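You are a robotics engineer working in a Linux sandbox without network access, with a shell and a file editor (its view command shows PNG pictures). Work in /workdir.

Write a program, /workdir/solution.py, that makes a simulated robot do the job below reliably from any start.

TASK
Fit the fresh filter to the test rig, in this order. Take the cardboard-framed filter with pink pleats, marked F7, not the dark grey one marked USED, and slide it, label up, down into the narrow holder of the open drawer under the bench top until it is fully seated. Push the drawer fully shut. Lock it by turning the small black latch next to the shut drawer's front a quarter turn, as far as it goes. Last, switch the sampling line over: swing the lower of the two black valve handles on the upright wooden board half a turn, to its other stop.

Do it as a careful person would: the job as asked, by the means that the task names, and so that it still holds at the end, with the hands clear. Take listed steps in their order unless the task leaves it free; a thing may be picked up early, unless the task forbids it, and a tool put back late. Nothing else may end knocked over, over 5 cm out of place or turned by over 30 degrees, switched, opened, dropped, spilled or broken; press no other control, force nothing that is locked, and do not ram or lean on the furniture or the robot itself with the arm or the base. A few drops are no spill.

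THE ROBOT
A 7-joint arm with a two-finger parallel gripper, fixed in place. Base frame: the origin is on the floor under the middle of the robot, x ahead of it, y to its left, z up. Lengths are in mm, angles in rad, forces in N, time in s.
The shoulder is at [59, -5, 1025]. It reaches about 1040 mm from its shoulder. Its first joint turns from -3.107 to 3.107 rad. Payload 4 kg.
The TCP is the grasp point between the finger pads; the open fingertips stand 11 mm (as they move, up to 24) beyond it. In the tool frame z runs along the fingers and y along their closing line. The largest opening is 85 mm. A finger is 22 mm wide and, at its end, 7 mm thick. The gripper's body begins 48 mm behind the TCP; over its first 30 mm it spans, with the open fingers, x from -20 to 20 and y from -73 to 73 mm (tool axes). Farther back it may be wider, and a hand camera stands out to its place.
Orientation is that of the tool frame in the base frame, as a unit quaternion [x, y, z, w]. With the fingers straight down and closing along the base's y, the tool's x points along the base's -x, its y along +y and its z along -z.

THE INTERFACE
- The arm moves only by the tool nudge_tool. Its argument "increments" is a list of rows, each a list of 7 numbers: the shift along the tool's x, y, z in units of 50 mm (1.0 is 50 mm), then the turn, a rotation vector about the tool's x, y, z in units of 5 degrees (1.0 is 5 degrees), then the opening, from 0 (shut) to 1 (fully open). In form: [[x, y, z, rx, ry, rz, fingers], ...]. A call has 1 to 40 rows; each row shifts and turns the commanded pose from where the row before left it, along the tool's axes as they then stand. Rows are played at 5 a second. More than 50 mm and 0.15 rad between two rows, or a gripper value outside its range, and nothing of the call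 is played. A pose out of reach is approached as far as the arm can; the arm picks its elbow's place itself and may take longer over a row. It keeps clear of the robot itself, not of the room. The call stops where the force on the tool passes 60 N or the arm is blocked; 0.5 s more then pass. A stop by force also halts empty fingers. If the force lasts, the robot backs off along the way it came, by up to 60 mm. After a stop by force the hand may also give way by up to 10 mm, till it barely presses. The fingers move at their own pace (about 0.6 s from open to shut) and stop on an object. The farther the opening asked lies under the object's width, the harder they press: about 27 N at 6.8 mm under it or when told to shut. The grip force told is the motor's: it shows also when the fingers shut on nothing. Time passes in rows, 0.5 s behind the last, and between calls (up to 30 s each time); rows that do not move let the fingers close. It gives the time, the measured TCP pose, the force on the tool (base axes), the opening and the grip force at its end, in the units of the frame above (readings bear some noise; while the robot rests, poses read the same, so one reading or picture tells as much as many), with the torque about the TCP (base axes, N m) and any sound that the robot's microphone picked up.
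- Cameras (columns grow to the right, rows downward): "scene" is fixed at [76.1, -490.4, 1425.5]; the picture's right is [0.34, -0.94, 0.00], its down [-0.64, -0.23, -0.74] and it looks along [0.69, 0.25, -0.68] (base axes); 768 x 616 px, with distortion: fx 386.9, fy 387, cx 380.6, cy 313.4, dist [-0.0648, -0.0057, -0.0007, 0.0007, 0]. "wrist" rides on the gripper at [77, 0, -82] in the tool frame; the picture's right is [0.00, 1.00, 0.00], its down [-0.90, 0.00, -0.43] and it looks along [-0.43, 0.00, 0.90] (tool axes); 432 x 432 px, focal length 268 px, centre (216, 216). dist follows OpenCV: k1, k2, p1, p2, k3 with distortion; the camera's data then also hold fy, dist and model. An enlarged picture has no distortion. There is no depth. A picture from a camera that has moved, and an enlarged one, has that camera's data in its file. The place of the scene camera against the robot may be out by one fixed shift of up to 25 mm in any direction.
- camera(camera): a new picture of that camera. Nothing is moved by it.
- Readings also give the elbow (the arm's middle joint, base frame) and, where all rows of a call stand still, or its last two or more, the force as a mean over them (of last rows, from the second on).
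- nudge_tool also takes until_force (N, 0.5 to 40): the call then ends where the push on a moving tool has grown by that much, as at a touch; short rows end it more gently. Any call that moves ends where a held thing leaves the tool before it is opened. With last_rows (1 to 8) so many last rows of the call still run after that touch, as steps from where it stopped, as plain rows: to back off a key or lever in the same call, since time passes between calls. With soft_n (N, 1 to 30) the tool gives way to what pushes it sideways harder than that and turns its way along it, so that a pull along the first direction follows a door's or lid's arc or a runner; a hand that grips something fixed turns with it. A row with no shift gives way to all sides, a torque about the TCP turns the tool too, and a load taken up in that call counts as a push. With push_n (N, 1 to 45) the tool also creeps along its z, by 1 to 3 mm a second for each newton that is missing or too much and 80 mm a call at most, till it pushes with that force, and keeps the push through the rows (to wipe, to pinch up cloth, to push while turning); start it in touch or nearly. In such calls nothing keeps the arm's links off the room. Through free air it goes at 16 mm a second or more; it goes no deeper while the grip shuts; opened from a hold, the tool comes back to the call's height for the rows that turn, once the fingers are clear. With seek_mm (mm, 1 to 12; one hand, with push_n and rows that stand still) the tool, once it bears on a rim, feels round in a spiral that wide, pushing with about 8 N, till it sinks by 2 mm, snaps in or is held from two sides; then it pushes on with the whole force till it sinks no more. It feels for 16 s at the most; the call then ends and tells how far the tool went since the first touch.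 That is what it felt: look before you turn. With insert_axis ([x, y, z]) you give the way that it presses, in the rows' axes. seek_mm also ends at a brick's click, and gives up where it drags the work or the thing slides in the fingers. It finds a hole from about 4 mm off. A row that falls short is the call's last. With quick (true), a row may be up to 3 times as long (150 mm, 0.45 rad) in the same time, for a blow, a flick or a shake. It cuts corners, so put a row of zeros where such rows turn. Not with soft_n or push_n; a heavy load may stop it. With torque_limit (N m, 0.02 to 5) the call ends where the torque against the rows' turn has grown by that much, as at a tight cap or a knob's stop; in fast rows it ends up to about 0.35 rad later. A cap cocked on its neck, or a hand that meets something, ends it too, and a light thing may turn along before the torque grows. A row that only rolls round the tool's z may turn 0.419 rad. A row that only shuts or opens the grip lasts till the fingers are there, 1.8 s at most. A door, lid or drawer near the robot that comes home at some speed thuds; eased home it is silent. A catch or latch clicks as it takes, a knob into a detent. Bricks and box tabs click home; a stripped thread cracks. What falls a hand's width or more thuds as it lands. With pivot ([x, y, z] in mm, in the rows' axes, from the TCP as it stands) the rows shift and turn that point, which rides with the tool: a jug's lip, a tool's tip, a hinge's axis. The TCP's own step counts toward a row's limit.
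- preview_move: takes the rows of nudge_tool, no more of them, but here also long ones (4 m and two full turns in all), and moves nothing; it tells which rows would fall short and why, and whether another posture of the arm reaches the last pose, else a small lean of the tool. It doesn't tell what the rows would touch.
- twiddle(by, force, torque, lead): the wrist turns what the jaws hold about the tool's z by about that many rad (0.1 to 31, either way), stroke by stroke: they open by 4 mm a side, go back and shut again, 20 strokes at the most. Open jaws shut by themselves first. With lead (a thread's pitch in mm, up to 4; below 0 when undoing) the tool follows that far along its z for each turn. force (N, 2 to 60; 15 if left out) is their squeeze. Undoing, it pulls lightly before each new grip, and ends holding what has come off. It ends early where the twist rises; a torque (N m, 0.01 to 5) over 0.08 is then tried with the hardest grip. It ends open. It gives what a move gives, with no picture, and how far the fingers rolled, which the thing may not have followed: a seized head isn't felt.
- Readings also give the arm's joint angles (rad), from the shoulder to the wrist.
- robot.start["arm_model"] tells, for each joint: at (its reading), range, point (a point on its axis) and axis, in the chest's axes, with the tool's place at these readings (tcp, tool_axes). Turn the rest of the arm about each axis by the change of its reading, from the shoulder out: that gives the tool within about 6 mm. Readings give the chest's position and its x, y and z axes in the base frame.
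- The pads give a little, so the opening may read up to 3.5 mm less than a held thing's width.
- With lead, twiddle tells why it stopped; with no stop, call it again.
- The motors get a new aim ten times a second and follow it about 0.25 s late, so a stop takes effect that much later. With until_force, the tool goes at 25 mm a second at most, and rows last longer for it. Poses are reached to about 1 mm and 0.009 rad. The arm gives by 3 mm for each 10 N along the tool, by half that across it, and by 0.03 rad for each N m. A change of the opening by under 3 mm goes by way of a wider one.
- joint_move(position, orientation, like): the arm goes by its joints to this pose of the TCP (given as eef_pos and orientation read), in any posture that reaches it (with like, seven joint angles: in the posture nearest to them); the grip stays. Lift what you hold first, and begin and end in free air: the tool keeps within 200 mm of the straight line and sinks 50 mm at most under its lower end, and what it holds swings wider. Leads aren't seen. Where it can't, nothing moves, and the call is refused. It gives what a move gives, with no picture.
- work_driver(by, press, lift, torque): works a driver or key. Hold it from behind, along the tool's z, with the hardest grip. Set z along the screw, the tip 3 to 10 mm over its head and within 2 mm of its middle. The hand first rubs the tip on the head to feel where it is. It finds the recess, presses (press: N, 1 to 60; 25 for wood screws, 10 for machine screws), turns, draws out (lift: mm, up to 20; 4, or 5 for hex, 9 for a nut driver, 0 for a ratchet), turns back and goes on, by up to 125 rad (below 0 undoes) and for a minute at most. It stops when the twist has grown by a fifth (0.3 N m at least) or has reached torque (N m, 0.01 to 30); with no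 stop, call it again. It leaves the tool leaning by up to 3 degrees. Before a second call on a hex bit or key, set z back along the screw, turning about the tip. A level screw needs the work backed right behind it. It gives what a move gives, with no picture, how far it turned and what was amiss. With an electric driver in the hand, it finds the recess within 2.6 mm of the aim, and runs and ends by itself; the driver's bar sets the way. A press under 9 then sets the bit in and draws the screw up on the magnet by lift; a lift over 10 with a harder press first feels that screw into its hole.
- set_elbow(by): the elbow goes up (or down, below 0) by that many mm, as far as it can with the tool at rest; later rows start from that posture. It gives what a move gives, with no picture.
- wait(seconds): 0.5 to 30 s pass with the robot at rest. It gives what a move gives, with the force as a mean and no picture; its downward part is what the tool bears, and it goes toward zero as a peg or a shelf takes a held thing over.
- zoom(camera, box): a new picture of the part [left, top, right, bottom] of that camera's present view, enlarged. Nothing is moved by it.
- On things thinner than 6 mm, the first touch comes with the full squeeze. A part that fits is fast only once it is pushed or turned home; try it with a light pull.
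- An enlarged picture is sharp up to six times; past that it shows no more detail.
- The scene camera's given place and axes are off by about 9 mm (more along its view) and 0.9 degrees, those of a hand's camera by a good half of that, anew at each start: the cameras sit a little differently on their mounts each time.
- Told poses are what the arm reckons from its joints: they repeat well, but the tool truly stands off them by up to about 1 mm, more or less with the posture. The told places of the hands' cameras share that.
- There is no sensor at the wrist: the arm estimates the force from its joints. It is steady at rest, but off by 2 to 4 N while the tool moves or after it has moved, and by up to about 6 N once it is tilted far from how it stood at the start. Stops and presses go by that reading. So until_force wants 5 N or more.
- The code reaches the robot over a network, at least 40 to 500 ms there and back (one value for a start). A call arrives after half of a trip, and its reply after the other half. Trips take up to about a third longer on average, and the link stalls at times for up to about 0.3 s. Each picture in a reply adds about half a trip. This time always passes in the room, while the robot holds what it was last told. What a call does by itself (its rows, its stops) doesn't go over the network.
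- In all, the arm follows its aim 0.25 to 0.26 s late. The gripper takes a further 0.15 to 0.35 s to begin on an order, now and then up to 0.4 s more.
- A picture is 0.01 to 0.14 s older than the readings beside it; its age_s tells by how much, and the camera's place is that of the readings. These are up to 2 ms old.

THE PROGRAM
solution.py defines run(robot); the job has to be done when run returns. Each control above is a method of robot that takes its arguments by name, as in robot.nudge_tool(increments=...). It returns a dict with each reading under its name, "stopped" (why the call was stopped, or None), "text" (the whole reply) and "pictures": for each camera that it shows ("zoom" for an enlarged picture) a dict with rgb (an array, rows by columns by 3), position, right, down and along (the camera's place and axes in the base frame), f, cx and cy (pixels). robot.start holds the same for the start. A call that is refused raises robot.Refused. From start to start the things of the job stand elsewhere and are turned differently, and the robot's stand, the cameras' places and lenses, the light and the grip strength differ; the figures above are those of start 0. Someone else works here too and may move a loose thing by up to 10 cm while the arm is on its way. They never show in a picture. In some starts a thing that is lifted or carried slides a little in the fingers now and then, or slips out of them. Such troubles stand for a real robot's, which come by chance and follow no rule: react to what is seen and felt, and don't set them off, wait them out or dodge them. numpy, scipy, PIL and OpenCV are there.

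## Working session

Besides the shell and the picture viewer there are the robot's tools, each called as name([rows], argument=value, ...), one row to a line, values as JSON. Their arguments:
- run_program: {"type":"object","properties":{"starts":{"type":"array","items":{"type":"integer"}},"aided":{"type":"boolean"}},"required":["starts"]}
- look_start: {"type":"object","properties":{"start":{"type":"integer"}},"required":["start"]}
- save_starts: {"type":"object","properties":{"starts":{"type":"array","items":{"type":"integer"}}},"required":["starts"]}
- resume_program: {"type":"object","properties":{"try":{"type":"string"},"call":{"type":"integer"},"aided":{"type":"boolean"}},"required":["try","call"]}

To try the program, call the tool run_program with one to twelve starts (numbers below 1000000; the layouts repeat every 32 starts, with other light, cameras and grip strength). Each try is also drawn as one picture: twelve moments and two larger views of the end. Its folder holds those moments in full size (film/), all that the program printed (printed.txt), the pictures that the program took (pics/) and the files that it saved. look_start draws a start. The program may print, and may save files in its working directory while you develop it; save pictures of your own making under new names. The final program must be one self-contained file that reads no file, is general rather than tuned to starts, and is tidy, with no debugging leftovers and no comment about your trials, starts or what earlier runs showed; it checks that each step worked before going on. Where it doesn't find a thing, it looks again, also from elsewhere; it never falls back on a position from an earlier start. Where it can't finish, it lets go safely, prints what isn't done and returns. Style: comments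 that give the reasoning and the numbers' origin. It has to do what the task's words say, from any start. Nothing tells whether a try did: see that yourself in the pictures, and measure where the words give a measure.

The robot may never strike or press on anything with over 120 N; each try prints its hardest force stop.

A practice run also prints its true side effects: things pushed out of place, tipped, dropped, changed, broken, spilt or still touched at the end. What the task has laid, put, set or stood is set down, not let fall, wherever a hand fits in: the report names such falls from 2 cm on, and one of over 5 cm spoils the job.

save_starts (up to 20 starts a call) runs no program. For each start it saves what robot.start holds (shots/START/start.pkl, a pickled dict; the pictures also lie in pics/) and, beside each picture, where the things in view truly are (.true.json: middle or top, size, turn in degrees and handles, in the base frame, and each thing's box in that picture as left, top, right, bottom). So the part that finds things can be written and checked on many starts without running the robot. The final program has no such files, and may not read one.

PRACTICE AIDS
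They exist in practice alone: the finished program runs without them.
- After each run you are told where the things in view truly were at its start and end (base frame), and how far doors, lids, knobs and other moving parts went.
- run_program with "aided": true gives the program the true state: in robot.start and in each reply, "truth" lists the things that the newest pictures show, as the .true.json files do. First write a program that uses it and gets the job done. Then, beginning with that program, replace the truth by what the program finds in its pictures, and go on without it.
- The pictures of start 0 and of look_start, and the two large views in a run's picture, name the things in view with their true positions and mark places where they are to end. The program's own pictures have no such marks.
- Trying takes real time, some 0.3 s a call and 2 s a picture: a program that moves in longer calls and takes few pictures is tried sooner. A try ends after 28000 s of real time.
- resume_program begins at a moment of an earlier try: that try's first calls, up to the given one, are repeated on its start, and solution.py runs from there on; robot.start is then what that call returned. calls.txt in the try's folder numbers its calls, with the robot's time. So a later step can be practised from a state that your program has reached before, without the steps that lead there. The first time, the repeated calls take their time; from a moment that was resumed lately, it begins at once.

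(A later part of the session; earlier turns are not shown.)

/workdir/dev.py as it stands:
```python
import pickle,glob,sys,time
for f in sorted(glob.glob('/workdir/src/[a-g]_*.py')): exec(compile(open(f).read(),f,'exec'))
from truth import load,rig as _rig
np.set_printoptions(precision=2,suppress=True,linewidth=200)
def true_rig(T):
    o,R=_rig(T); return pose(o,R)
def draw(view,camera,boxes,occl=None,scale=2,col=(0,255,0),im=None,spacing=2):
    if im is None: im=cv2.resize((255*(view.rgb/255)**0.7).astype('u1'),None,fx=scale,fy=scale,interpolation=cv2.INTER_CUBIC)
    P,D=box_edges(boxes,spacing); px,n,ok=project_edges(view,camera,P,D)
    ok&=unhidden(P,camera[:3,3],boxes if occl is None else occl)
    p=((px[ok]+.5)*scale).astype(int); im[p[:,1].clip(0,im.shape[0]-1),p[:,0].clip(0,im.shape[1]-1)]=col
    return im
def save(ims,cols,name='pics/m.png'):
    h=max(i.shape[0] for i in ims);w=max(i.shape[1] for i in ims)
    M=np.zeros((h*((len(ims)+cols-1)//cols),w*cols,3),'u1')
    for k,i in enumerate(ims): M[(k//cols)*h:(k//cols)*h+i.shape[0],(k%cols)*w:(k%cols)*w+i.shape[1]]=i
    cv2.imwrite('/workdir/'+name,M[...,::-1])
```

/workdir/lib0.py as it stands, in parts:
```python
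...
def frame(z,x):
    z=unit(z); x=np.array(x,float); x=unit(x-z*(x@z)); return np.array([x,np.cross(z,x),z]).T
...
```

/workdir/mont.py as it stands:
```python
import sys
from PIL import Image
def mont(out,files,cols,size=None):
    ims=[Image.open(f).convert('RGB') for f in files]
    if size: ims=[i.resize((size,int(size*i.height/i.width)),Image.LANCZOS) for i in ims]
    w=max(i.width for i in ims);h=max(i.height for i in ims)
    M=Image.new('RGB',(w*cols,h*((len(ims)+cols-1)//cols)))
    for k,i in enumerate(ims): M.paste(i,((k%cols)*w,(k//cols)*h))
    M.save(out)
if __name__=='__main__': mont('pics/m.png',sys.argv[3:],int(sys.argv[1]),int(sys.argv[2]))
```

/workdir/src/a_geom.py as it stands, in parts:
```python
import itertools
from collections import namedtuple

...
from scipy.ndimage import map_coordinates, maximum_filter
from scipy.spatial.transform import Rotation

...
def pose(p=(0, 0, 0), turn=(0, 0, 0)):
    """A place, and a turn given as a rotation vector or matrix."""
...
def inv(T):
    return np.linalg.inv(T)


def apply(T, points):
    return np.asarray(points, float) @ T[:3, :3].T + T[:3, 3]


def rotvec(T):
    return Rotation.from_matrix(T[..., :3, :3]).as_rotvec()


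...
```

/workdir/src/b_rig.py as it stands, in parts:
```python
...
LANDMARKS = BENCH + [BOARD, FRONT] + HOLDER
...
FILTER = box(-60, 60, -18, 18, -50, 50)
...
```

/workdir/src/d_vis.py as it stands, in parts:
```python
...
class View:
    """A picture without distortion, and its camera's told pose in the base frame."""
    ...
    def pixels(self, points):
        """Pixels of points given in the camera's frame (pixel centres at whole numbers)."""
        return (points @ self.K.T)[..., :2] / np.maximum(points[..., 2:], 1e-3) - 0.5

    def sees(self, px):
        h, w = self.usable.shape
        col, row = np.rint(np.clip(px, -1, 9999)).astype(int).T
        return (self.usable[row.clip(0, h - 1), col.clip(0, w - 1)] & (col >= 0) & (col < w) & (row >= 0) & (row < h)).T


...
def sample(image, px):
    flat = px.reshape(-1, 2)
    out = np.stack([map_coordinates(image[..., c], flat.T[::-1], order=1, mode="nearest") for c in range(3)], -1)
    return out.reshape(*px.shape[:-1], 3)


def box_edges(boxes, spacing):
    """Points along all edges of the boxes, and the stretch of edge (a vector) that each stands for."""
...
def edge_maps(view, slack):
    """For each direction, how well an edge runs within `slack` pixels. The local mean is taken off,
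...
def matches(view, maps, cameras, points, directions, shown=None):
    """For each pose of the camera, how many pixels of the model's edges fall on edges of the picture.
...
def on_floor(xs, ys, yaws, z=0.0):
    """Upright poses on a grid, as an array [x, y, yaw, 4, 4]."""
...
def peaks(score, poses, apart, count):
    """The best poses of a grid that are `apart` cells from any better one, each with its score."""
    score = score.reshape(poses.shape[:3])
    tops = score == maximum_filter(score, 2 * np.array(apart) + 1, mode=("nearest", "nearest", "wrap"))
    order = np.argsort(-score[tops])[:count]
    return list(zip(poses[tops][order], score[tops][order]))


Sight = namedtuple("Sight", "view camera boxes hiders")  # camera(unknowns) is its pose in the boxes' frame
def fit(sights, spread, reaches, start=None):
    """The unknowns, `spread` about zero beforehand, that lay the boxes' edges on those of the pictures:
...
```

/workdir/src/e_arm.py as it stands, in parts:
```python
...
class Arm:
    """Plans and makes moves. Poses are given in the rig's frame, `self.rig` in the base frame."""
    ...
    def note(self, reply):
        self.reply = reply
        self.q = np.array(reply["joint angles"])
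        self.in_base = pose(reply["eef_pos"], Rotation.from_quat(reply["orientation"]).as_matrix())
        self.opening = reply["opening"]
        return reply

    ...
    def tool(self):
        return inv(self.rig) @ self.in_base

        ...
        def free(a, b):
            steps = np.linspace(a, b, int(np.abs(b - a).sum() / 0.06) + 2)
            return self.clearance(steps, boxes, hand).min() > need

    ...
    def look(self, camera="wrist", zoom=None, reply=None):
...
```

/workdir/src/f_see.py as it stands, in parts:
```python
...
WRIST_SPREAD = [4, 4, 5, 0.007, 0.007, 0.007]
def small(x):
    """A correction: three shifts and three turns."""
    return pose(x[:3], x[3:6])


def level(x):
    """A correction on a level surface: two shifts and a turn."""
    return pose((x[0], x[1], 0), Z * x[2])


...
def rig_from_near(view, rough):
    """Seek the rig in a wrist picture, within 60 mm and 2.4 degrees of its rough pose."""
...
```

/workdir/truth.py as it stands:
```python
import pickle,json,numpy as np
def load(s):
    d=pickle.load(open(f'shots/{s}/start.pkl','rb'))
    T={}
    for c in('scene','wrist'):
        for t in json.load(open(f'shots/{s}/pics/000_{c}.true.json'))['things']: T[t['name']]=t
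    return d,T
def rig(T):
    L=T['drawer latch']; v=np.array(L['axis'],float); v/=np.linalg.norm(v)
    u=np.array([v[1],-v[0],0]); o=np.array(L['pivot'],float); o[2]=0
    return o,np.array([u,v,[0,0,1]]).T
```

run_program(starts=[1,4,8,12,17,22,29,21], aided=true)

```text
start 1: the program ran to its end; ended at 32 s after 10 calls; force stops 0; side effects: none; picture: runs/008_start1/film.png
truly, at the start (base frame, mm): fine filter middle [666.0, 318.0, 950.0], turned -66.0 degrees; holder in the filter drawer top [541.0, 188.0, 695.0], turned -45.0 degrees; filter drawer middle [470.0, 119.0, 717.0], slid to 390.0 (shut 0.0, open 390.0); drawer latch middle [663.0, 216.0, 755.0], turned to 90.0 degrees (shut 0.0, open 90.0); lower sample valve middle [594.0, 541.0, 972.0], turned to -90.0 degrees (shut -90.0, open 90.0); upper pressure valve middle [582.0, 553.0, 1089.0], turned to 90.0 degrees (shut -90.0, open 90.0); valve board middle [617.0, 583.0, 1018.0], turned -45.0 degrees; clogged filter middle [764.0, 254.0, 950.0], turned -45.0 degrees
truly, at the end (base frame, mm): fine filter middle [666.0, 318.0, 950.0], turned -66.0 degrees; holder in the filter drawer top [541.0, 188.0, 695.0], turned -45.0 degrees; filter drawer middle [470.0, 119.0, 717.0], slid to 390.0 (shut 0.0, open 390.0); drawer latch middle [663.0, 216.0, 755.0], turned to 90.0 degrees (shut 0.0, open 90.0); lower sample valve middle [594.0, 541.0, 972.0], turned to -90.0 degrees (shut -90.0, open 90.0); clogged filter middle [764.0, 254.0, 950.0], turned -45.0 degrees; downstream sample tube middle [847.0, 382.0, 1041.0]; downstream pressure tube middle [815.0, 419.0, 1099.0]; downstream clamp knob middle [971.0, 319.0, 1011.0], turned to 0.0 degrees (shut 0.0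, open 180.0); downstream probe carriage middle [942.0, 369.0, 997.0], slid to -0.0 (shut -20.0, open 40.0)
truly, parts that move: filter drawer slides from 0 (shut) to 390 (open) mm: 390 at the start, 390 to 390 on the way, 390 at the end; drawer latch turns from 0 (shut) to 90 (open) degrees: 90 at the start, 90 to 90 on the way, 90 at the end; lower sample valve turns from -90 (shut) to 90 (open) degrees: -90 at the start, -90 to -90 on the way, -90 at the end; upper pressure valve turns from -90 (shut) to 90 (open) degrees: 90 at the start, 90 to 90 on the way, 90 at the end; downstream clamp knob turns from 0 (shut) to 180 (open) degrees: 0 at the start, 0 to 0 on the way, 0 at the end; downstream probe carriage slides from -20 (shut) to 40 (open) mm: -0 at the start, -0 to -0 on the way, -0 at the end
0 0.7 [-147.  -281.8 1048.1] [1973.    80.3] 12.6
1 1.0 [ -74.3 -276.6 1046.5] [1769.    84.3] 19.9
-220 0.1 [-220.2 -157.5 1255.9] 25.6
100 0.0 [  99.9 -157.3 1256.2] 30.5

start 4: the program ran to its end; ended at 33 s after 10 calls; force stops 0; side effects: none; picture: runs/008_start4/film.png
truly, at the start (base frame, mm): fine filter middle [460.0, 638.0, 950.0], turned 95.0 degrees; holder in the filter drawer top [500.0, 365.0, 695.0], turned 0.0 degrees; filter drawer middle [499.0, 267.0, 717.0], slid to 390.0 (shut 0.0, open 390.0); drawer latch middle [566.0, 471.0, 755.0], turned to 90.0 degrees (shut 0.0, open 90.0); lower sample valve middle [288.0, 653.0, 972.0], turned to -90.0 degrees (shut -90.0, open 90.0); upstream pressure tube middle [4.0, 718.0, 1090.0]; upper pressure valve middle [271.0, 652.0, 1089.0], turned to 90.0 degrees (shut -90.0, open 90.0); upstream sample tube middle [85.0, 748.0, 1074.0]; upstream clamp knob middle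 [40.0, 758.0, 1006.0], turned to 0.0 degrees (shut 0.0, open 180.0); upstream probe carriage middle [-13.0, 770.0, 993.0], slid to -0.0 (shut -20.0, open 40.0); valve board middle [274.0, 699.0, 1018.0], turned 0.0 degrees; board earth lead middle [96.0, 752.0, 913.0]; upstream probe stand middle [-57.0, 788.0, 1025.0], turned 0.0 degrees; upstream earth clip middle [-87.0, 777.0, 997.0], turned 0.0 degrees
truly, at the end (base frame, mm): fine filter middle [460.0, 638.0, 950.0], turned 95.0 degrees; holder in the filter drawer top [500.0, 365.0, 695.0], turned 0.0 degrees; filter drawer middle [499.0, 267.0, 717.0], slid to 390.0 (shut 0.0, open 390.0); drawer latch middle [566.0, 471.0, 755.0], turned to 90.0 degrees (shut 0.0, open 90.0); lower sample valve middle [288.0, 653.0, 972.0], turned to -90.0 degrees (shut -90.0, open 90.0); clogged filter middle [839.0, 570.0, 950.0], turned 0.0 degrees; downstream sample tube middle [579.0, 719.0, 1041.0]; downstream pressure tube middle [530.0, 723.0, 1099.0]; downstream clamp knob middle [712.0, 762.0, 1011.0], turned to 0.0 degrees (shut 0.0, open 180.0); downstream probe carriage middle [656.0, 777.0, 997.0], slid to -0.0 (shut -20.0, open 40.0)
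truly, parts that move: filter drawer slides from 0 (shut) to 390 (open) mm: 390 at the start, 390 to 390 on the way, 390 at the end; drawer latch turns from 0 (shut) to 90 (open) degrees: 90 at the start, 90 to 90 on the way, 90 at the end; lower sample valve turns from -90 (shut) to 90 (open) degrees: -90 at the start, -90 to -90 on the way, -90 at the end; upper pressure valve turns from -90 (shut) to 90 (open) degrees: 90 at the start, 90 to 90 on the way, 90 at the end; upstream clamp knob turns from 0 (shut) to 180 (open) degrees: 0 at the start, 0 to 0 on the way, 0 at the end; upstream probe carriage slides from -20 (shut) to 40 (open) mm: -0 at the start, -0 to -0 on the way, -0 at the end; downstream clamp knob turns from 0 (shut) to 180 (open) degrees: 0 at the start, 0 to 0 on the way, 0 at the end; downstream probe carriage slides from -20 (shut) to 40 (open) mm: -0 at the start, -0 to -0 on the way, -0 at the end
0 0.6 [ -55.  -263.4 1043.8] [1726.    77.8] 15.4
1 1.1 [   6.2 -265.5 1039.4] [1582.   79.] 22.6
-220 0.6 [-111.8 -132.1 1256.2] 28.9
100 0.2 [ 100.8 -156.3 1255.9] 31.8

start 8: the program ran to its end; ended at 39 s after 11 calls; force stops 0; side effects: none; picture: runs/008_start8/film.png
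truly, at the start (base frame, mm): fine filter middle [465.0, 617.0, 950.0], turned 114.0 degrees; holder in the filter drawer top [400.0, 365.0, 695.0], turned 0.0 degrees; filter drawer middle [399.0, 267.0, 717.0], slid to 390.0 (shut 0.0, open 390.0); drawer latch middle [466.0, 471.0, 755.0], turned to 90.0 degrees (shut 0.0, open 90.0); lower sample valve middle [188.0, 653.0, 972.0], turned to -90.0 degrees (shut -90.0, open 90.0); upper pressure valve middle [171.0, 652.0, 1089.0], turned to 90.0 degrees (shut -90.0, open 90.0); valve board middle [174.0, 699.0, 1018.0], turned 0.0 degrees
truly, at the end (base frame, mm): fine filter middle [465.0, 617.0, 950.0], turned 114.0 degrees; holder in the filter drawer top [400.0, 365.0, 695.0], turned 0.0 degrees; filter drawer middle [399.0, 267.0, 717.0], slid to 390.0 (shut 0.0, open 390.0); drawer latch middle [466.0, 471.0, 755.0], turned to 90.0 degrees (shut 0.0, open 90.0); lower sample valve middle [188.0, 653.0, 972.0], turned to -90.0 degrees (shut -90.0, open 90.0); clogged filter middle [671.0, 570.0, 950.0], turned 0.0 degrees; downstream sample tube middle [479.0, 719.0, 1041.0]; downstream pressure tube middle [430.0, 723.0, 1099.0]; downstream clamp knob middle [612.0, 762.0, 1011.0], turned to 0.0 degrees (shut 0.0, open 180.0); downstream probe carriage middle [556.0, 777.0, 997.0], slid to -0.0 (shut -20.0, open 40.0)
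truly, parts that move: filter drawer slides from 0 (shut) to 390 (open) mm: 390 at the start, 390 to 390 on the way, 390 at the end; drawer latch turns from 0 (shut) to 90 (open) degrees: 90 at the start, 90 to 90 on the way, 90 at the end; lower sample valve turns from -90 (shut) to 90 (open) degrees: -90 at the start, -90 to -90 on the way, -90 at the end; upper pressure valve turns from -90 (shut) to 90 (open) degrees: 90 at the start, 90 to 90 on the way, 90 at the end; downstream clamp knob turns from 0 (shut) to 180 (open) degrees: 0 at the start, 0 to 0 on the way, 0 at the end; downstream probe carriage slides from -20 (shut) to 40 (open) mm: -0 at the start, -0 to -0 on the way, -0 at the end
0 0.6 [ -70.2 -277.  1049.4] [1733.    81.5] 18.4
1 1.1 [   0.  -262.8 1049.1] [1662.    82.8] 25.8
-220 0.6 [-220.5 -157.2 1256.1] 33.1
100 0.4 [  99.3 -156.4 1256.1] 37.2

start 12: the program ran to its end; ended at 33 s after 11 calls; force stops 0; side effects: none; picture: runs/008_start12/film.png
truly, at the start (base frame, mm): fine filter middle [283.0, 708.0, 950.0], turned 105.0 degrees; holder in the filter drawer top [400.0, 465.0, 695.0], turned 0.0 degrees; filter drawer middle [399.0, 367.0, 717.0], slid to 390.0 (shut 0.0, open 390.0); drawer latch middle [466.0, 571.0, 755.0], turned to 90.0 degrees (shut 0.0, open 90.0); lower sample valve middle [188.0, 753.0, 972.0], turned to -90.0 degrees (shut -90.0, open 90.0)
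truly, at the end (base frame, mm): fine filter middle [283.0, 708.0, 950.0], turned 105.0 degrees; holder in the filter drawer top [400.0, 465.0, 695.0], turned 0.0 degrees; filter drawer middle [399.0, 367.0, 717.0], slid to 390.0 (shut 0.0, open 390.0); drawer latch middle [466.0, 571.0, 755.0], turned to 90.0 degrees (shut 0.0, open 90.0); clogged filter middle [444.0, 670.0, 950.0], turned 0.0 degrees; downstream sample tube middle [479.0, 819.0, 1041.0]; downstream pressure tube middle [430.0, 823.0, 1099.0]; downstream clamp knob middle [612.0, 862.0, 1011.0], turned to 0.0 degrees (shut 0.0, open 180.0); downstream probe carriage middle [556.0, 877.0, 997.0], slid to -0.0 (shut -20.0, open 40.0)
truly, parts that move: filter drawer slides from 0 (shut) to 390 (open) mm: 390 at the start, 390 to 390 on the way, 390 at the end; drawer latch turns from 0 (shut) to 90 (open) degrees: 90 at the start, 90 to 90 on the way, 90 at the end; lower sample valve turns from -90 (shut) to 90 (open) degrees: -90 at the start, -90 to -90 on the way, -90 at the end; upper pressure valve turns from -90 (shut) to 90 (open) degrees: 90 at the start, 90 to 90 on the way, 90 at the end; downstream clamp knob turns from 0 (shut) to 180 (open) degrees: 0 at the start, 0 to 0 on the way, 0 at the end; downstream probe carriage slides from -20 (shut) to 40 (open) mm: -0 at the start, -0 to -0 on the way, -0 at the end
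0 0.5 [ -87.7 -292.2 1047.6] [1798.    82.5] 16.9
1 1.1 [   6.1 -262.9 1047.4] [1630.    81.6] 23.7
-220 0.6 [-219.5 -157.1 1256.5] 29.2
100 0.4 [ 100.3 -156.9 1256.4] 32.4

start 17: the program ran to its end; ended at 33 s after 12 calls; force stops 0; side effects: none; picture: runs/008_start17/film.png
truly, at the start (base frame, mm): fine filter middle [536.0, 225.0, 950.0], turned -144.0 degrees; holder in the filter drawer top [541.0, -95.0, 695.0], turned -45.0 degrees; filter drawer middle [470.0, -164.0, 717.0], slid to 390.0 (shut 0.0, open 390.0); drawer latch middle [663.0, -67.0, 755.0], turned to 90.0 degrees (shut 0.0, open 90.0); lower sample valve middle [594.0, 258.0, 972.0], turned to -90.0 degrees (shut -90.0, open 90.0); upper pressure valve middle [582.0, 270.0, 1089.0], turned to 90.0 degrees (shut -90.0, open 90.0); upstream pressure tube middle [440.0, 505.0, 1090.0]; upstream sample tube middle [519.0, 469.0, 1074.0]; board earth clip middle [561.0, 364.0, 946.0], turned -45.0 degrees; valve board middle [617.0, 300.0, 1018.0], turned -45.0 degrees; upstream clamp knob middle [493.0, 508.0, 1006.0], turned to 0.0 degrees (shut 0.0, open 180.0); upstream probe carriage middle [464.0, 553.0, 993.0], slid to -0.0 (shut -20.0, open 40.0); board earth lead middle [529.0, 464.0, 913.0]
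truly, at the end (base frame, mm): fine filter middle [536.0, 225.0, 950.0], turned -144.0 degrees; holder in the filter drawer top [541.0, -95.0, 695.0], turned -45.0 degrees; filter drawer middle [470.0, -164.0, 717.0], slid to 390.0 (shut 0.0, open 390.0); drawer latch middle [663.0, -67.0, 755.0], turned to 90.0 degrees (shut 0.0, open 90.0); clogged filter middle [705.0, 30.0, 950.0], turned -45.0 degrees; downstream sample tube middle [847.0, 99.0, 1041.0]; downstream pressure tube middle [815.0, 136.0, 1099.0]; downstream clamp knob middle [971.0, 36.0, 1011.0], turned to 0.0 degrees (shut 0.0, open 180.0); downstream probe carriage middle [942.0, 86.0, 997.0], slid to -0.0 (shut -20.0, open 40.0); downstream earth clip middle [897.0, 143.0, 995.0], turned -45.0 degrees
truly, parts that move: filter drawer slides from 0 (shut) to 390 (open) mm: 390 at the start, 390 to 390 on the way, 390 at the end; drawer latch turns from 0 (shut) to 90 (open) degrees: 90 at the start, 90 to 90 on the way, 90 at the end; lower sample valve turns from -90 (shut) to 90 (open) degrees: -90 at the start, -90 to -90 on the way, -90 at the end; upper pressure valve turns from -90 (shut) to 90 (open) degrees: 90 at the start, 90 to 90 on the way, 90 at the end; upstream clamp knob turns from 0 (shut) to 180 (open) degrees: 0 at the start, 0 to 0 on the way, 0 at the end; upstream probe carriage slides from -20 (shut) to 40 (open) mm: -0 at the start, -0 to -0 on the way, -0 at the end; downstream clamp knob turns from 0 (shut) to 180 (open) degrees: 0 at the start, 0 to 0 on the way, 0 at the end; downstream probe carriage slides from -20 (shut) to 40 (open) mm: -0 at the start, -0 to -0 on the way, -0 at the end
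0 0.5 [ -52.4 -275.7 1047. ] [1782.    82.5] 17.3
1 0.8 [ -76.2 -276.4 1045.5] [1738.   81.] 24.0
-220 0.1 [-219.8 -156.  1255.7] 29.2
100 0.4 [ 100.8 -156.3 1255.8] 32.6

start 22: the program ran to its end; ended at 29 s after 9 calls; force stops 0; side effects: none; picture: runs/008_start22/film.png
truly, at the start (base frame, mm): fine filter middle [552.0, 512.0, 950.0], turned -152.0 degrees; holder in the filter drawer top [541.0, 187.0, 695.0], turned -45.0 degrees; filter drawer middle [470.0, 119.0, 717.0], slid to 390.0 (shut 0.0, open 390.0); drawer latch middle [663.0, 216.0, 755.0], turned to 90.0 degrees (shut 0.0, open 90.0); lower sample valve middle [594.0, 541.0, 972.0], turned to -90.0 degrees (shut -90.0, open 90.0)
truly, at the end (base frame, mm): fine filter middle [552.0, 512.0, 950.0], turned -152.0 degrees; holder in the filter drawer top [541.0, 187.0, 695.0], turned -45.0 degrees; filter drawer middle [470.0, 119.0, 717.0], slid to 390.0 (shut 0.0, open 390.0); drawer latch middle [663.0, 216.0, 755.0], turned to 90.0 degrees (shut 0.0, open 90.0); lower sample valve middle [594.0, 541.0, 972.0], turned to -90.0 degrees (shut -90.0, open 90.0); clogged filter middle [736.0, 282.0, 950.0], turned -45.0 degrees; downstream pressure tube middle [815.0, 419.0, 1099.0]; downstream sample tube middle [847.0, 382.0, 1041.0]; downstream clamp knob middle [971.0, 318.0, 1011.0], turned to 0.0 degrees (shut 0.0, open 180.0); downstream probe carriage middle [942.0, 369.0, 997.0], slid to -0.0 (shut -20.0, open 40.0); downstream earth clip middle [897.0, 426.0, 995.0], turned -45.0 degrees
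truly, parts that move: filter drawer slides from 0 (shut) to 390 (open) mm: 390 at the start, 390 to 390 on the way, 390 at the end; drawer latch turns from 0 (shut) to 90 (open) degrees: 90 at the start, 90 to 90 on the way, 90 at the end; lower sample valve turns from -90 (shut) to 90 (open) degrees: -90 at the start, -90 to -90 on the way, -90 at the end; upper pressure valve turns from -90 (shut) to 90 (open) degrees: 90 at the start, 90 to 90 on the way, 90 at the end; downstream clamp knob turns from 0 (shut) to 180 (open) degrees: 0 at the start, 0 to 0 on the way, 0 at the end; downstream probe carriage slides from -20 (shut) to 40 (open) mm: -0 at the start, -0 to -0 on the way, -0 at the end
0 0.2 [ -66.5 -267.8 1048.8] [1729.    82.9] 10.9
1 1.8 [  55.  -217.2 1048.4] [1624.    75.1] 18.8
-220 0.7 [-111.1 -132.7 1256.7] 26.1
100 0.3 [ 100.8 -156.7 1256. ] 29.0

start 29: the program ran to its end; ended at 28 s after 11 calls; force stops 0; side effects: none; picture: runs/008_start29/film.png
truly, at the start (base frame, mm): fine filter middle [589.0, 546.0, 950.0], turned 24.0 degrees; holder in the filter drawer top [541.0, 258.0, 695.0], turned -45.0 degrees; filter drawer middle [470.0, 190.0, 717.0], slid to 390.0 (shut 0.0, open 390.0); drawer latch middle [663.0, 287.0, 755.0], turned to 90.0 degrees (shut 0.0, open 90.0); lower sample valve middle [594.0, 612.0, 972.0], turned to -90.0 degrees (shut -90.0, open 90.0)
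truly, at the end (base frame, mm): fine filter middle [589.0, 546.0, 950.0], turned 24.0 degrees; holder in the filter drawer top [541.0, 258.0, 695.0], turned -45.0 degrees; filter drawer middle [470.0, 190.0, 717.0], slid to 390.0 (shut 0.0, open 390.0); drawer latch middle [663.0, 287.0, 755.0], turned to 90.0 degrees (shut 0.0, open 90.0); lower sample valve middle [594.0, 612.0, 972.0], turned to -90.0 degrees (shut -90.0, open 90.0); clogged filter middle [789.0, 300.0, 950.0], turned -45.0 degrees; downstream sample tube middle [847.0, 453.0, 1041.0]; downstream pressure tube middle [815.0, 490.0, 1099.0]; downstream clamp knob middle [971.0, 389.0, 1011.0], turned to 0.0 degrees (shut 0.0, open 180.0); downstream probe carriage middle [942.0, 440.0, 997.0], slid to -0.0 (shut -20.0, open 40.0)
truly, parts that move: filter drawer slides from 0 (shut) to 390 (open) mm: 390 at the start, 390 to 390 on the way, 390 at the end; drawer latch turns from 0 (shut) to 90 (open) degrees: 90 at the start, 90 to 90 on the way, 90 at the end; lower sample valve turns from -90 (shut) to 90 (open) degrees: -90 at the start, -90 to -90 on the way, -90 at the end; upper pressure valve turns from -90 (shut) to 90 (open) degrees: 90 at the start, 90 to 90 on the way, 90 at the end; downstream clamp knob turns from 0 (shut) to 180 (open) degrees: 0 at the start, 0 to 0 on the way, 0 at the end; downstream probe carriage slides from -20 (shut) to 40 (open) mm: -0 at the start, -0 to -0 on the way, -0 at the end
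0 0.7 [-134.1 -269.2 1037.3] [1925.    80.8] 10.4
1 1.0 [ -67.2 -277.  1036.2] [1695.    86.5] 18.7
-220 0.1 [-219.6 -157.  1255.9] 24.0
100 0.0 [ 100.7 -156.3 1256.1] 27.8

start 21: the program ran to its end; ended at 27 s after 9 calls; force stops 0; side effects: none; picture: runs/008_start21/film.png
truly, at the start (base frame, mm): fine filter middle [676.0, 484.0, 950.0], turned 82.0 degrees; holder in the filter drawer top [541.0, 258.0, 695.0], turned -45.0 degrees; filter drawer middle [470.0, 190.0, 717.0], slid to 390.0 (shut 0.0, open 390.0); drawer latch middle [663.0, 287.0, 755.0], turned to 90.0 degrees (shut 0.0, open 90.0); lower sample valve middle [594.0, 612.0, 972.0], turned to -90.0 degrees (shut -90.0, open 90.0)
truly, at the end (base frame, mm): fine filter middle [676.0, 484.0, 950.0], turned 82.0 degrees; holder in the filter drawer top [541.0, 258.0, 695.0], turned -45.0 degrees; filter drawer middle [470.0, 190.0, 717.0], slid to 390.0 (shut 0.0, open 390.0); drawer latch middle [663.0, 287.0, 755.0], turned to 90.0 degrees (shut 0.0, open 90.0); lower sample valve middle [594.0, 612.0, 972.0], turned to -90.0 degrees (shut -90.0, open 90.0); clogged filter middle [757.0, 332.0, 950.0], turned -45.0 degrees; downstream pressure tube middle [815.0, 490.0, 1099.0]; downstream sample tube middle [847.0, 452.0, 1041.0]; downstream clamp knob middle [971.0, 389.0, 1011.0], turned to 0.0 degrees (shut 0.0, open 180.0); downstream probe carriage middle [942.0, 439.0, 997.0], slid to -0.0 (shut -20.0, open 40.0); downstream earth clip middle [897.0, 497.0, 995.0], turned -45.0 degrees
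truly, parts that move: filter drawer slides from 0 (shut) to 390 (open) mm: 390 at the start, 390 to 390 on the way, 390 at the end; drawer latch turns from 0 (shut) to 90 (open) degrees: 90 at the start, 90 to 90 on the way, 90 at the end; lower sample valve turns from -90 (shut) to 90 (open) degrees: -90 at the start, -90 to -90 on the way, -90 at the end; upper pressure valve turns from -90 (shut) to 90 (open) degrees: 90 at the start, 90 to 90 on the way, 90 at the end; downstream clamp knob turns from 0 (shut) to 180 (open) degrees: 0 at the start, 0 to 0 on the way, 0 at the end; downstream probe carriage slides from -20 (shut) to 40 (open) mm: -0 at the start, -0 to -0 on the way, -0 at the end
0 0.2 [ -68.4 -279.8 1046.6] [1667.   78.] 10.5
1 1.8 [  60.4 -215.6 1046.7] [1608.    70.5] 18.1
-220 0.8 [-111.9 -133.5 1257.1] 25.2
100 0.2 [ 101.4 -158.7 1255.7] 27.0
```

```bash
cd /workdir && ls runs/008_start1 runs/008_start1/pics && python3 -c "
import glob
from mont import mont
f=[p for s in (1,4,8,12,17,22,29,21) for p in sorted(glob.glob(f'runs/008_start{s}/pics/*wrist.png'))[-4:]]
mont('pics/m.png',f,8,240)"
```

```text
runs/008_start1:
calls.txt
film
film.png
pics
printed.txt
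rec.pkl
solution.py

runs/008_start1/pics:
000_scene.json
000_scene.png
000_wrist.json
000_wrist.png
003_wrist.json
003_wrist.png
006_wrist.json
006_wrist.png
009_wrist.json
009_wrist.png
012_wrist.json
012_wrist.png
014_scene.json
014_scene.png
```

View /workdir/pics/m.png

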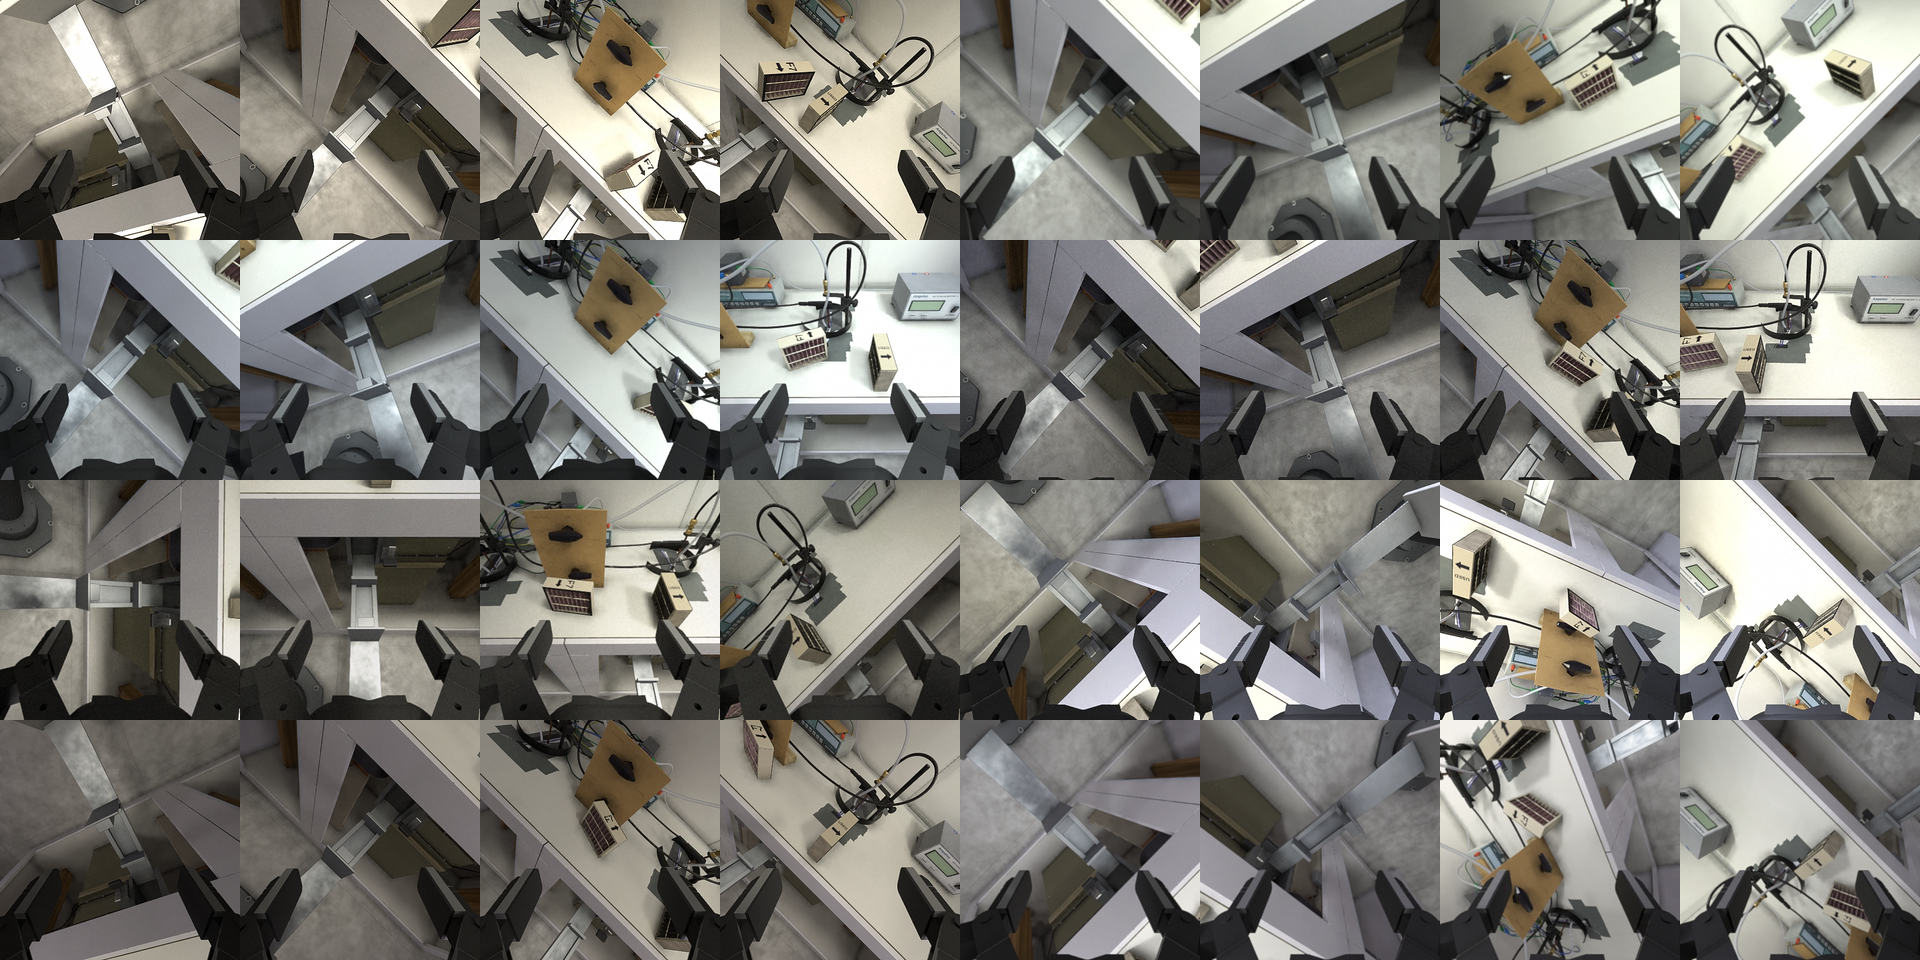

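```bash
cd /workdir && cat >> dev.py <<'E'
def recs(path):
    out=[]
    with open(path+'/rec.pkl','rb') as f:
        while True:
            try: out.append(pickle.load(f))
            except EOFError: return out
def truths(R):
    T={}
    for n,k,r in R[::-1]:
        for t in r.get('truth') or []: T[t['name']]=t
    return T
def rig_of(T):
    L=T['drawer latch']; yaw=np.radians(45*round(np.degrees(np.arctan2(L['axis'][1],L['axis'][0]))/45)-90)
    R=pose(turn=Z*yaw); o=[np.array([*L['pivot'][:2],0.])]
    return pose(np.mean(o,0),Z*yaw)
def stub(R): return Arm(type('R',(),{'start':R[0][2]}))
def views(R,a,cam='wrist'):
    out=[]
    for n,k,r in R:
        if 'joint angles' in r: a.note(r)
        if n in('camera','zoom') and k['camera']==cam: out.append(a.look(cam,k.get('box'),r)); out[-1].truth={t['name']:t for t in r.get('truth') or []}; out[-1].in_base=a.in_base; out[-1].opening=a.opening
    return out
def fpose(F): return pose(F['centre'],Z*np.radians(F['yaw']+90))
E
cat >> src/f_see.py <<'E'


class Eyes:
    """Keeps the rig's pose (arm.rig) and the wrist camera's true seat up to date with the pictures so far."""

    def __init__(self, arm):
        self.arm = arm
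        self.rough = arm.rig
        self.x = np.zeros(9)  # corrections to the camera's seat and to the rough pose
        self.spread = np.array(WRIST_SPREAD + [40, 40, 0.04])
        self.sights = []

    def camera(self, view, x=None):
        """Where the picture was taken from, in the rig's frame."""
        x = self.x if x is None else x
        return inv(self.rough @ level(x[6:])) @ view.told @ small(x)

    def begin(self, pairs):
        """First values, from (view, the camera's pose as that view alone tells it) with different rolls."""
        def misfit(x):
            errors = [inv(alone) @ self.camera(view, x) for view, alone in pairs]
            return np.concatenate([x / self.spread] + [[*E[:3, 3], *(300 * rotvec(E))] for E in errors])

        self.x = least_squares(misfit, self.x, x_scale=self.spread).x
        self.learn([view for view, _ in pairs])

    def learn(self, views, hiders=()):
        self.sights += [Sight(view, partial(self.camera, view), LANDMARKS, list(hiders)) for view in views]
        self.x, tally = fit(self.sights, self.spread, (4, 3, 2, 2), self.x)
        self.arm.rig = self.rough @ level(self.x[6:])
        return tally


def facing(points, eye):
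    """Which edge points of a filter show to an eye in its frame: those on a face turned to it."""
    return ((np.abs(points) > FILTER.half - 0.01) & (np.sign(points) * eye > FILTER.half)).any(-1)


def seek_filter(seen, places, apart, count, spread, free):
    """Filter shapes in the pictures `seen` (view, camera), from a grid of poses: a list of (pose, points in
    view, share of them on edges). The best are refined by `free`, a correction in the filter's frame."""
    points, directions = box_edges([FILTER], 20)
    score = sum(matches(view, edge_maps(view, 3), inv(places) @ camera, points, directions, partial(facing, points))
                for view, camera in seen)
    found = []
    for T, _ in peaks(score, places, apart, count):
        sights = [Sight(view, lambda x, c=camera: inv(T @ free(x)) @ c, [FILTER], []) for view, camera in seen]
        x, tally = fit(sights, spread, (5, 4, 3, 2, 2))
        found.append((T @ free(x), tally[:, 0].sum(), tally.prod(1).sum() / max(1, tally[:, 0].sum())))
    return found


def face(view, camera, origin, right, down, size):
    """A picture of a flat face, one pixel a mm, and which of it was in view."""
    u, v = np.meshgrid(*(np.arange(n) - (n - 1) / 2 for n in size))
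    px = view.pixels(apply(inv(camera), origin + u[..., None] * right + v[..., None] * down))
    return sample(view.rgb, px), view.sees(px)
E
sed -i 's/^from collections import namedtuple/from collections import namedtuple\nfrom functools import partial/; s/^from scipy.spatial.transform/from scipy.optimize import least_squares\nfrom scipy.spatial.transform/' src/a_geom.py
cat > t7.py <<'E'
exec(open('dev.py').read())
def one(s):
    R=recs(f'runs/008_start{s}'); T=truths(R); rig=rig_of(T); a=stub(R); V=views(R,a); t=time.time()
    a.rig=rig@level([15,-20,.01]); e=Eyes(a)
    e.begin([(v,rig_from_near(v,a.rig)[1]) for v in V[:2]]); E=inv(rig)@a.rig
    txt=f'{s} err {E[:2,3]} {np.degrees(rotvec(E)[2]):.2f} he {e.x[:3]} {np.degrees(e.x[3:6])}'
    tal=e.learn(V[2:]); E=inv(rig)@a.rig
    txt+=f'\n   err {E[:2,3]} {np.degrees(rotvec(E)[2]):.2f} he {e.x[:3]} {np.degrees(e.x[3:6])} {tal[:,1]} {time.time()-t:.1f}'
    seen=[(v,e.camera(v)) for v in V[2:]]
    found=seek_filter(seen,on_floor(np.arange(-520,450,6),np.arange(20,200,6),np.radians(np.arange(0,180,6)),950),(4,4,4),6,[8,8,.1],level)
    ims=[]
    for F,n,sh in found:
        lab=''
        for nm in('fine filter','clogged filter'):
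            E=inv(fpose(T[nm]))@a.rig@F
            if np.linalg.norm(E[:3,3])<30:
                lab=f'{nm} {E[:2,3]} {(np.degrees(rotvec(E)[2])+90)%180-90:.1f}'
                for v,c in seen:
                    c=inv(F)@c; sg=np.sign(c[1,3])
                    for im,ok in (face(v,c,50*Z,X,-Y,(130,46)),face(v,c,18*sg*Y,-sg*X,-Z,(130,104))): ims.append(im*ok[...,None])
        txt+=f'\n      {F[:2,3]} {n:.0f} {sh:.2f} {lab}'
    ims=[np.vstack(ims[k:k+2]).astype('u1') for k in range(0,len(ims),2)]
    return txt+f' {time.time()-t:.1f}',(ims+[0*ims[0]]*4)[:4]
from multiprocessing import Pool
with Pool() as p:
    out=p.map(one,(1,4,8,12,17,22,29,21))
for t,_ in out: print(t)
save([cv2.resize(i,None,fx=1.5,fy=1.5) for _,I in out for i in I],8)
E
OMP_NUM_THREADS=1 python3 t7.py
```

```text
1 err [ 0.01 -1.36] -0.35 he [-4.08 -0.32 -3.62] [ 0.44 -0.19  0.3 ]
   err [-0.23 -0.83] 0.03 he [-4.22 -0.42 -3.92] [ 0.4  -0.18 -0.05] [0.79 0.83 0.7  0.72] 5.7
      [-70.36  63.39] 245 0.89 fine filter [-0.6   0.43] -0.3
      [45.03 87.7 ] 185 0.83 clogged filter [-0.08 -0.21] 0.3
      [-120.49   44.07] 235 0.30 
      [-87.99  21.78] 257 0.32 
      [-4.23 36.97] 232 0.28 
      [-37.58  30.67] 243 0.32  7.7
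4 err [ 0.5  -1.78] -0.23 he [ 6.29 -2.69  4.46] [ 0.09 -0.28  0.13]
   err [ 0.56 -1.38] -0.28 he [ 6.68 -2.77  4.95] [ 0.12 -0.31  0.18] [0.77 0.78 0.64 0.68] 5.3
      [-106.2  157.9] 197 0.57 fine filter [-1.21 -0.93] -9.0
      [273.19  88.91] 129 0.75 clogged filter [-1.78 -1.18] -1.3
      [ 62.75 151.46] 222 0.23 
      [-63.42 164.04] 232 0.26 
      [ 10.97 152.13] 258 0.29 
      [-21.14 155.63] 247 0.30  7.2
8 err [ 0.14 -1.41] -0.09 he [ 1.33  2.91 -6.04] [-0.14 -0.24  0.21]
   err [ 0.3  -1.53] -0.07 he [ 0.97  3.75 -6.63] [-0.07 -0.19  0.29] [0.81 0.81 0.72 0.67] 5.3
      [204.88  88.27] 129 0.86 clogged filter [-1.51 -0.28] -0.9
      [ -1.05 135.56] 176 0.63 fine filter [0.02 1.05] -0.5
      [-84.73 140.29] 233 0.27 
      [ 67.71 144.31] 167 0.31 
      [-264.14  171.72] 198 0.33 
      [160.86  39.84] 152 0.29  7.2
12 err [ 0.18 -0.03] -0.33 he [ 1.5  -2.48 -1.71] [ 0.15  0.14 -0.18]
   err [-0.18  0.59] -0.01 he [ 1.59 -1.72 -2.48] [ 0.22  0.15 -0.42] [0.83 0.81 0.78 0.66] 5.3
      [-22.52  87.97] 215 0.89 clogged filter [0.56 0.68] 0.2
      [-183.72  126.2 ] 225 0.67 fine filter [ 0.63 -1.03] 0.1
      [19.42 40.04] 223 0.35 
      [-69.17 158.75] 233 0.40 
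      [-136.56  139.27] 258 0.37 
      [83.31 33.11] 164 0.43  7.2
17 err [ 1.07 -0.27] -0.36 he [-3.75  4.78 -3.6 ] [-0.33  0.22  0.2 ]
   err [1.07 0.28] -0.23 he [-3.56  5.08 -3.73] [-0.3   0.24  0.14] [0.82 0.8  0.67 0.56] 5.3
      [-40.17  87.99] 247 0.72 clogged filter [ 1.47 -0.15] -0.1
      [-297.25  105.81] 141 0.83 fine filter [0.22 1.99] -0.6
      [-83.86  38.94] 238 0.27 
      [ 1.99 40.62] 227 0.25 
      [48.74 31.33] 184 0.29 
      [-67.85  68.63] 212 0.25  7.3
22 err [ 2.24 -1.71] -0.54 he [-0.8   1.71 -4.6 ] [ 0.1  -0.01  0.24]
   err [ 1.22 -1.3 ] -0.09 he [-1.22  1.67 -4.95] [ 0.17  0.1  -0.1 ] [0.83 0.71 0.79 0.82] 5.0
      [ 3.92 88.02] 258 0.80 clogged filter [-0.25 -0.33] 0.5
      [-39.9   38.31] 230 0.30 
      [46.83 37.36] 210 0.33 
      [ 7.54 31.82] 258 0.29 
      [-27.91  61.47] 258 0.23 
      [  2.45 129.2 ] 258 0.33  6.9
29 err [ 1.49 -1.04] -0.31 he [0.33 1.95 9.58] [-0.39  0.19  0.64]
   err [ 1.31 -0.71] -0.11 he [0.03 1.99 9.32] [-0.4   0.23  0.5 ] [0.81 0.85 0.8  0.76] 5.5
      [-235.04  119.65] 238 0.87 fine filter [-1.87 -0.59] -0.2
      [79.1  87.96] 178 0.85 clogged filter [ 0.12 -0.66] 0.8
      [80.15 26.81] 151 0.44 
      [-189.02  144.62] 258 0.31 
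      [-208.81   66.12] 207 0.36 
      [36.39 38.86] 184 0.28  7.4
21 err [ 0.17 -2.28] -0.29 he [-2.6  -2.21 -4.02] [-0.13  0.01  0.1 ]
   err [-0.35 -2.24] -0.13 he [-2.18 -2.46 -4.14] [-0.12 -0.02 -0.03] [0.77 0.68 0.67 0.64] 5.0
      [33.26 88.72] 228 0.59 clogged filter [-0.57  1.53] -0.6
      [-129.83  135.15] 206 0.41 fine filter [2.2  3.31] -0.7
      [ 33.35 149.13] 258 0.38 
      [ 2.5  59.01] 202 0.28 
      [37.8  27.55] 180 0.41 
      [-13.33 169.37] 258 0.31  6.8
```

View /workdir/pics/m.png

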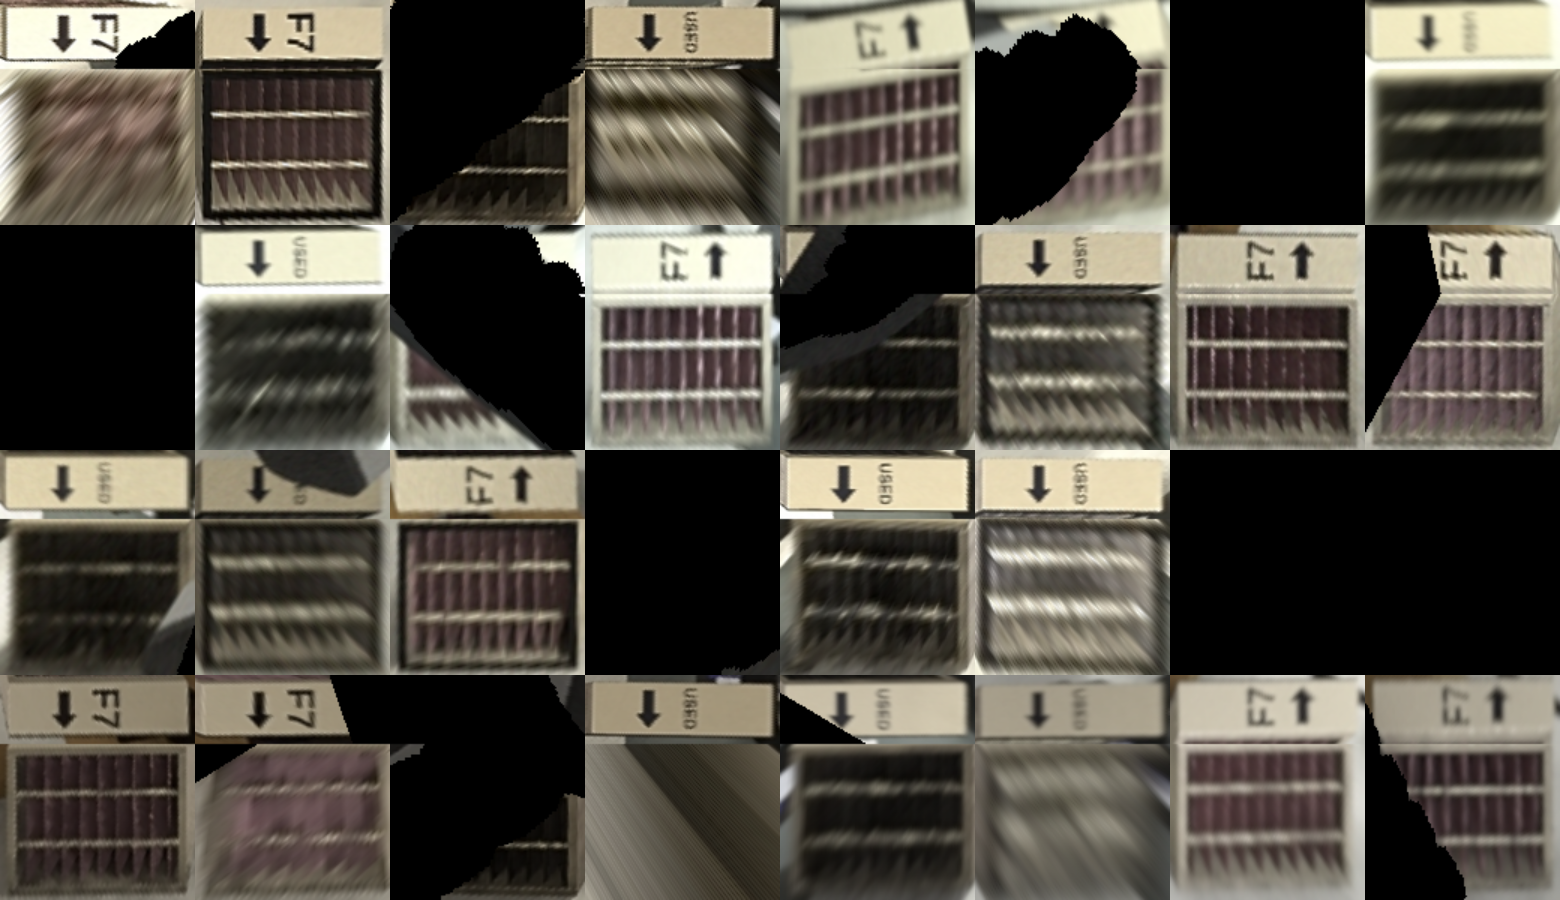

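```bash
cd /workdir && cat > t8.py <<'E'
exec(open('dev.py').read())
def xview(f):
    d=pickle.load(open(f,'rb')); v=View(d['pic'],True,np.zeros((0,4))); v.d=d; return v
d,T=load(0); F=fpose(T['fine filter'])
ims=[]
for n in ('ready','astride','lift','above'):
    v=xview(f'runs/007_start0/x_{n}.pkl'); tool=pose(v.d['p'],v.d['R'])
    if n=='astride': G=inv(tool)@F
    c0=inv(F if n in('ready','astride') else tool@G)@v.told
    x,t=fit([Sight(v,lambda x:c0@small(x),[FILTER],[])],[8]*3+[.03]*3,(16,12,8,6,4,3,2,2)); c=c0@small(x); print(n,x[:3],np.degrees(x[3:]),t,c[:3,3])
    ims.append(draw(v,c,[FILTER],spacing=1)[:700,180:700])
    if n=='ready':
        im=face(v,c,50*Z,X/8,-Y/8,(1040,368))[0].astype('u1')
        for k in range(-60,61,10): cv2.line(im,(520+8*k,0),(520+8*k,368),(255,0,0),1)
        for k in range(-20,21,10): cv2.line(im,(0,184+8*k),(1040,184+8*k),(255,0,0),1)
        L=im
R=recs('runs/008_start22'); T=truths(R); a=stub(R); V=views(R,a); v=V[2]; c0=inv(fpose(T['clogged filter']))@v.told
x,t=fit([Sight(v,lambda x:c0@small(x),[FILTER],[])],[5]*3+[.01]*3,(8,6,4,3,2,2)); c=c0@small(x); print(t)
im=face(v,c,50*Z,X/8,-Y/8,(1040,368))[0].astype('u1')
for k in range(-60,61,10): cv2.line(im,(520+8*k,0),(520+8*k,368),(255,0,0),1)
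for k in range(-20,21,10): cv2.line(im,(0,184+8*k),(1040,184+8*k),(255,0,0),1)
cv2.imwrite('pics/m.png',np.vstack([np.hstack(ims),np.hstack([L,im])])[...,::-1])
E
python3 t8.py
```

```text
ready [ 0.38  3.67 -3.13] [-0.51 -0.2   0.74] [[92.    0.96]] [-152.59    0.26  149.1 ]
astride [ 0.98  3.95 -3.06] [-0.38 -0.45  0.69] [[92.    0.91]] [-107.24    1.56   70.69]
lift [-0.64  3.69 -3.41] [-0.09  0.32 -0.04] [[92.    0.58]] [-107.27   -0.16   70.4 ]
above [-0.73  2.88 -5.46] [-0.39 -0.7   0.92] [[92.    0.64]] [-109.76    0.33   71.17]
[[129.     0.66]]
```

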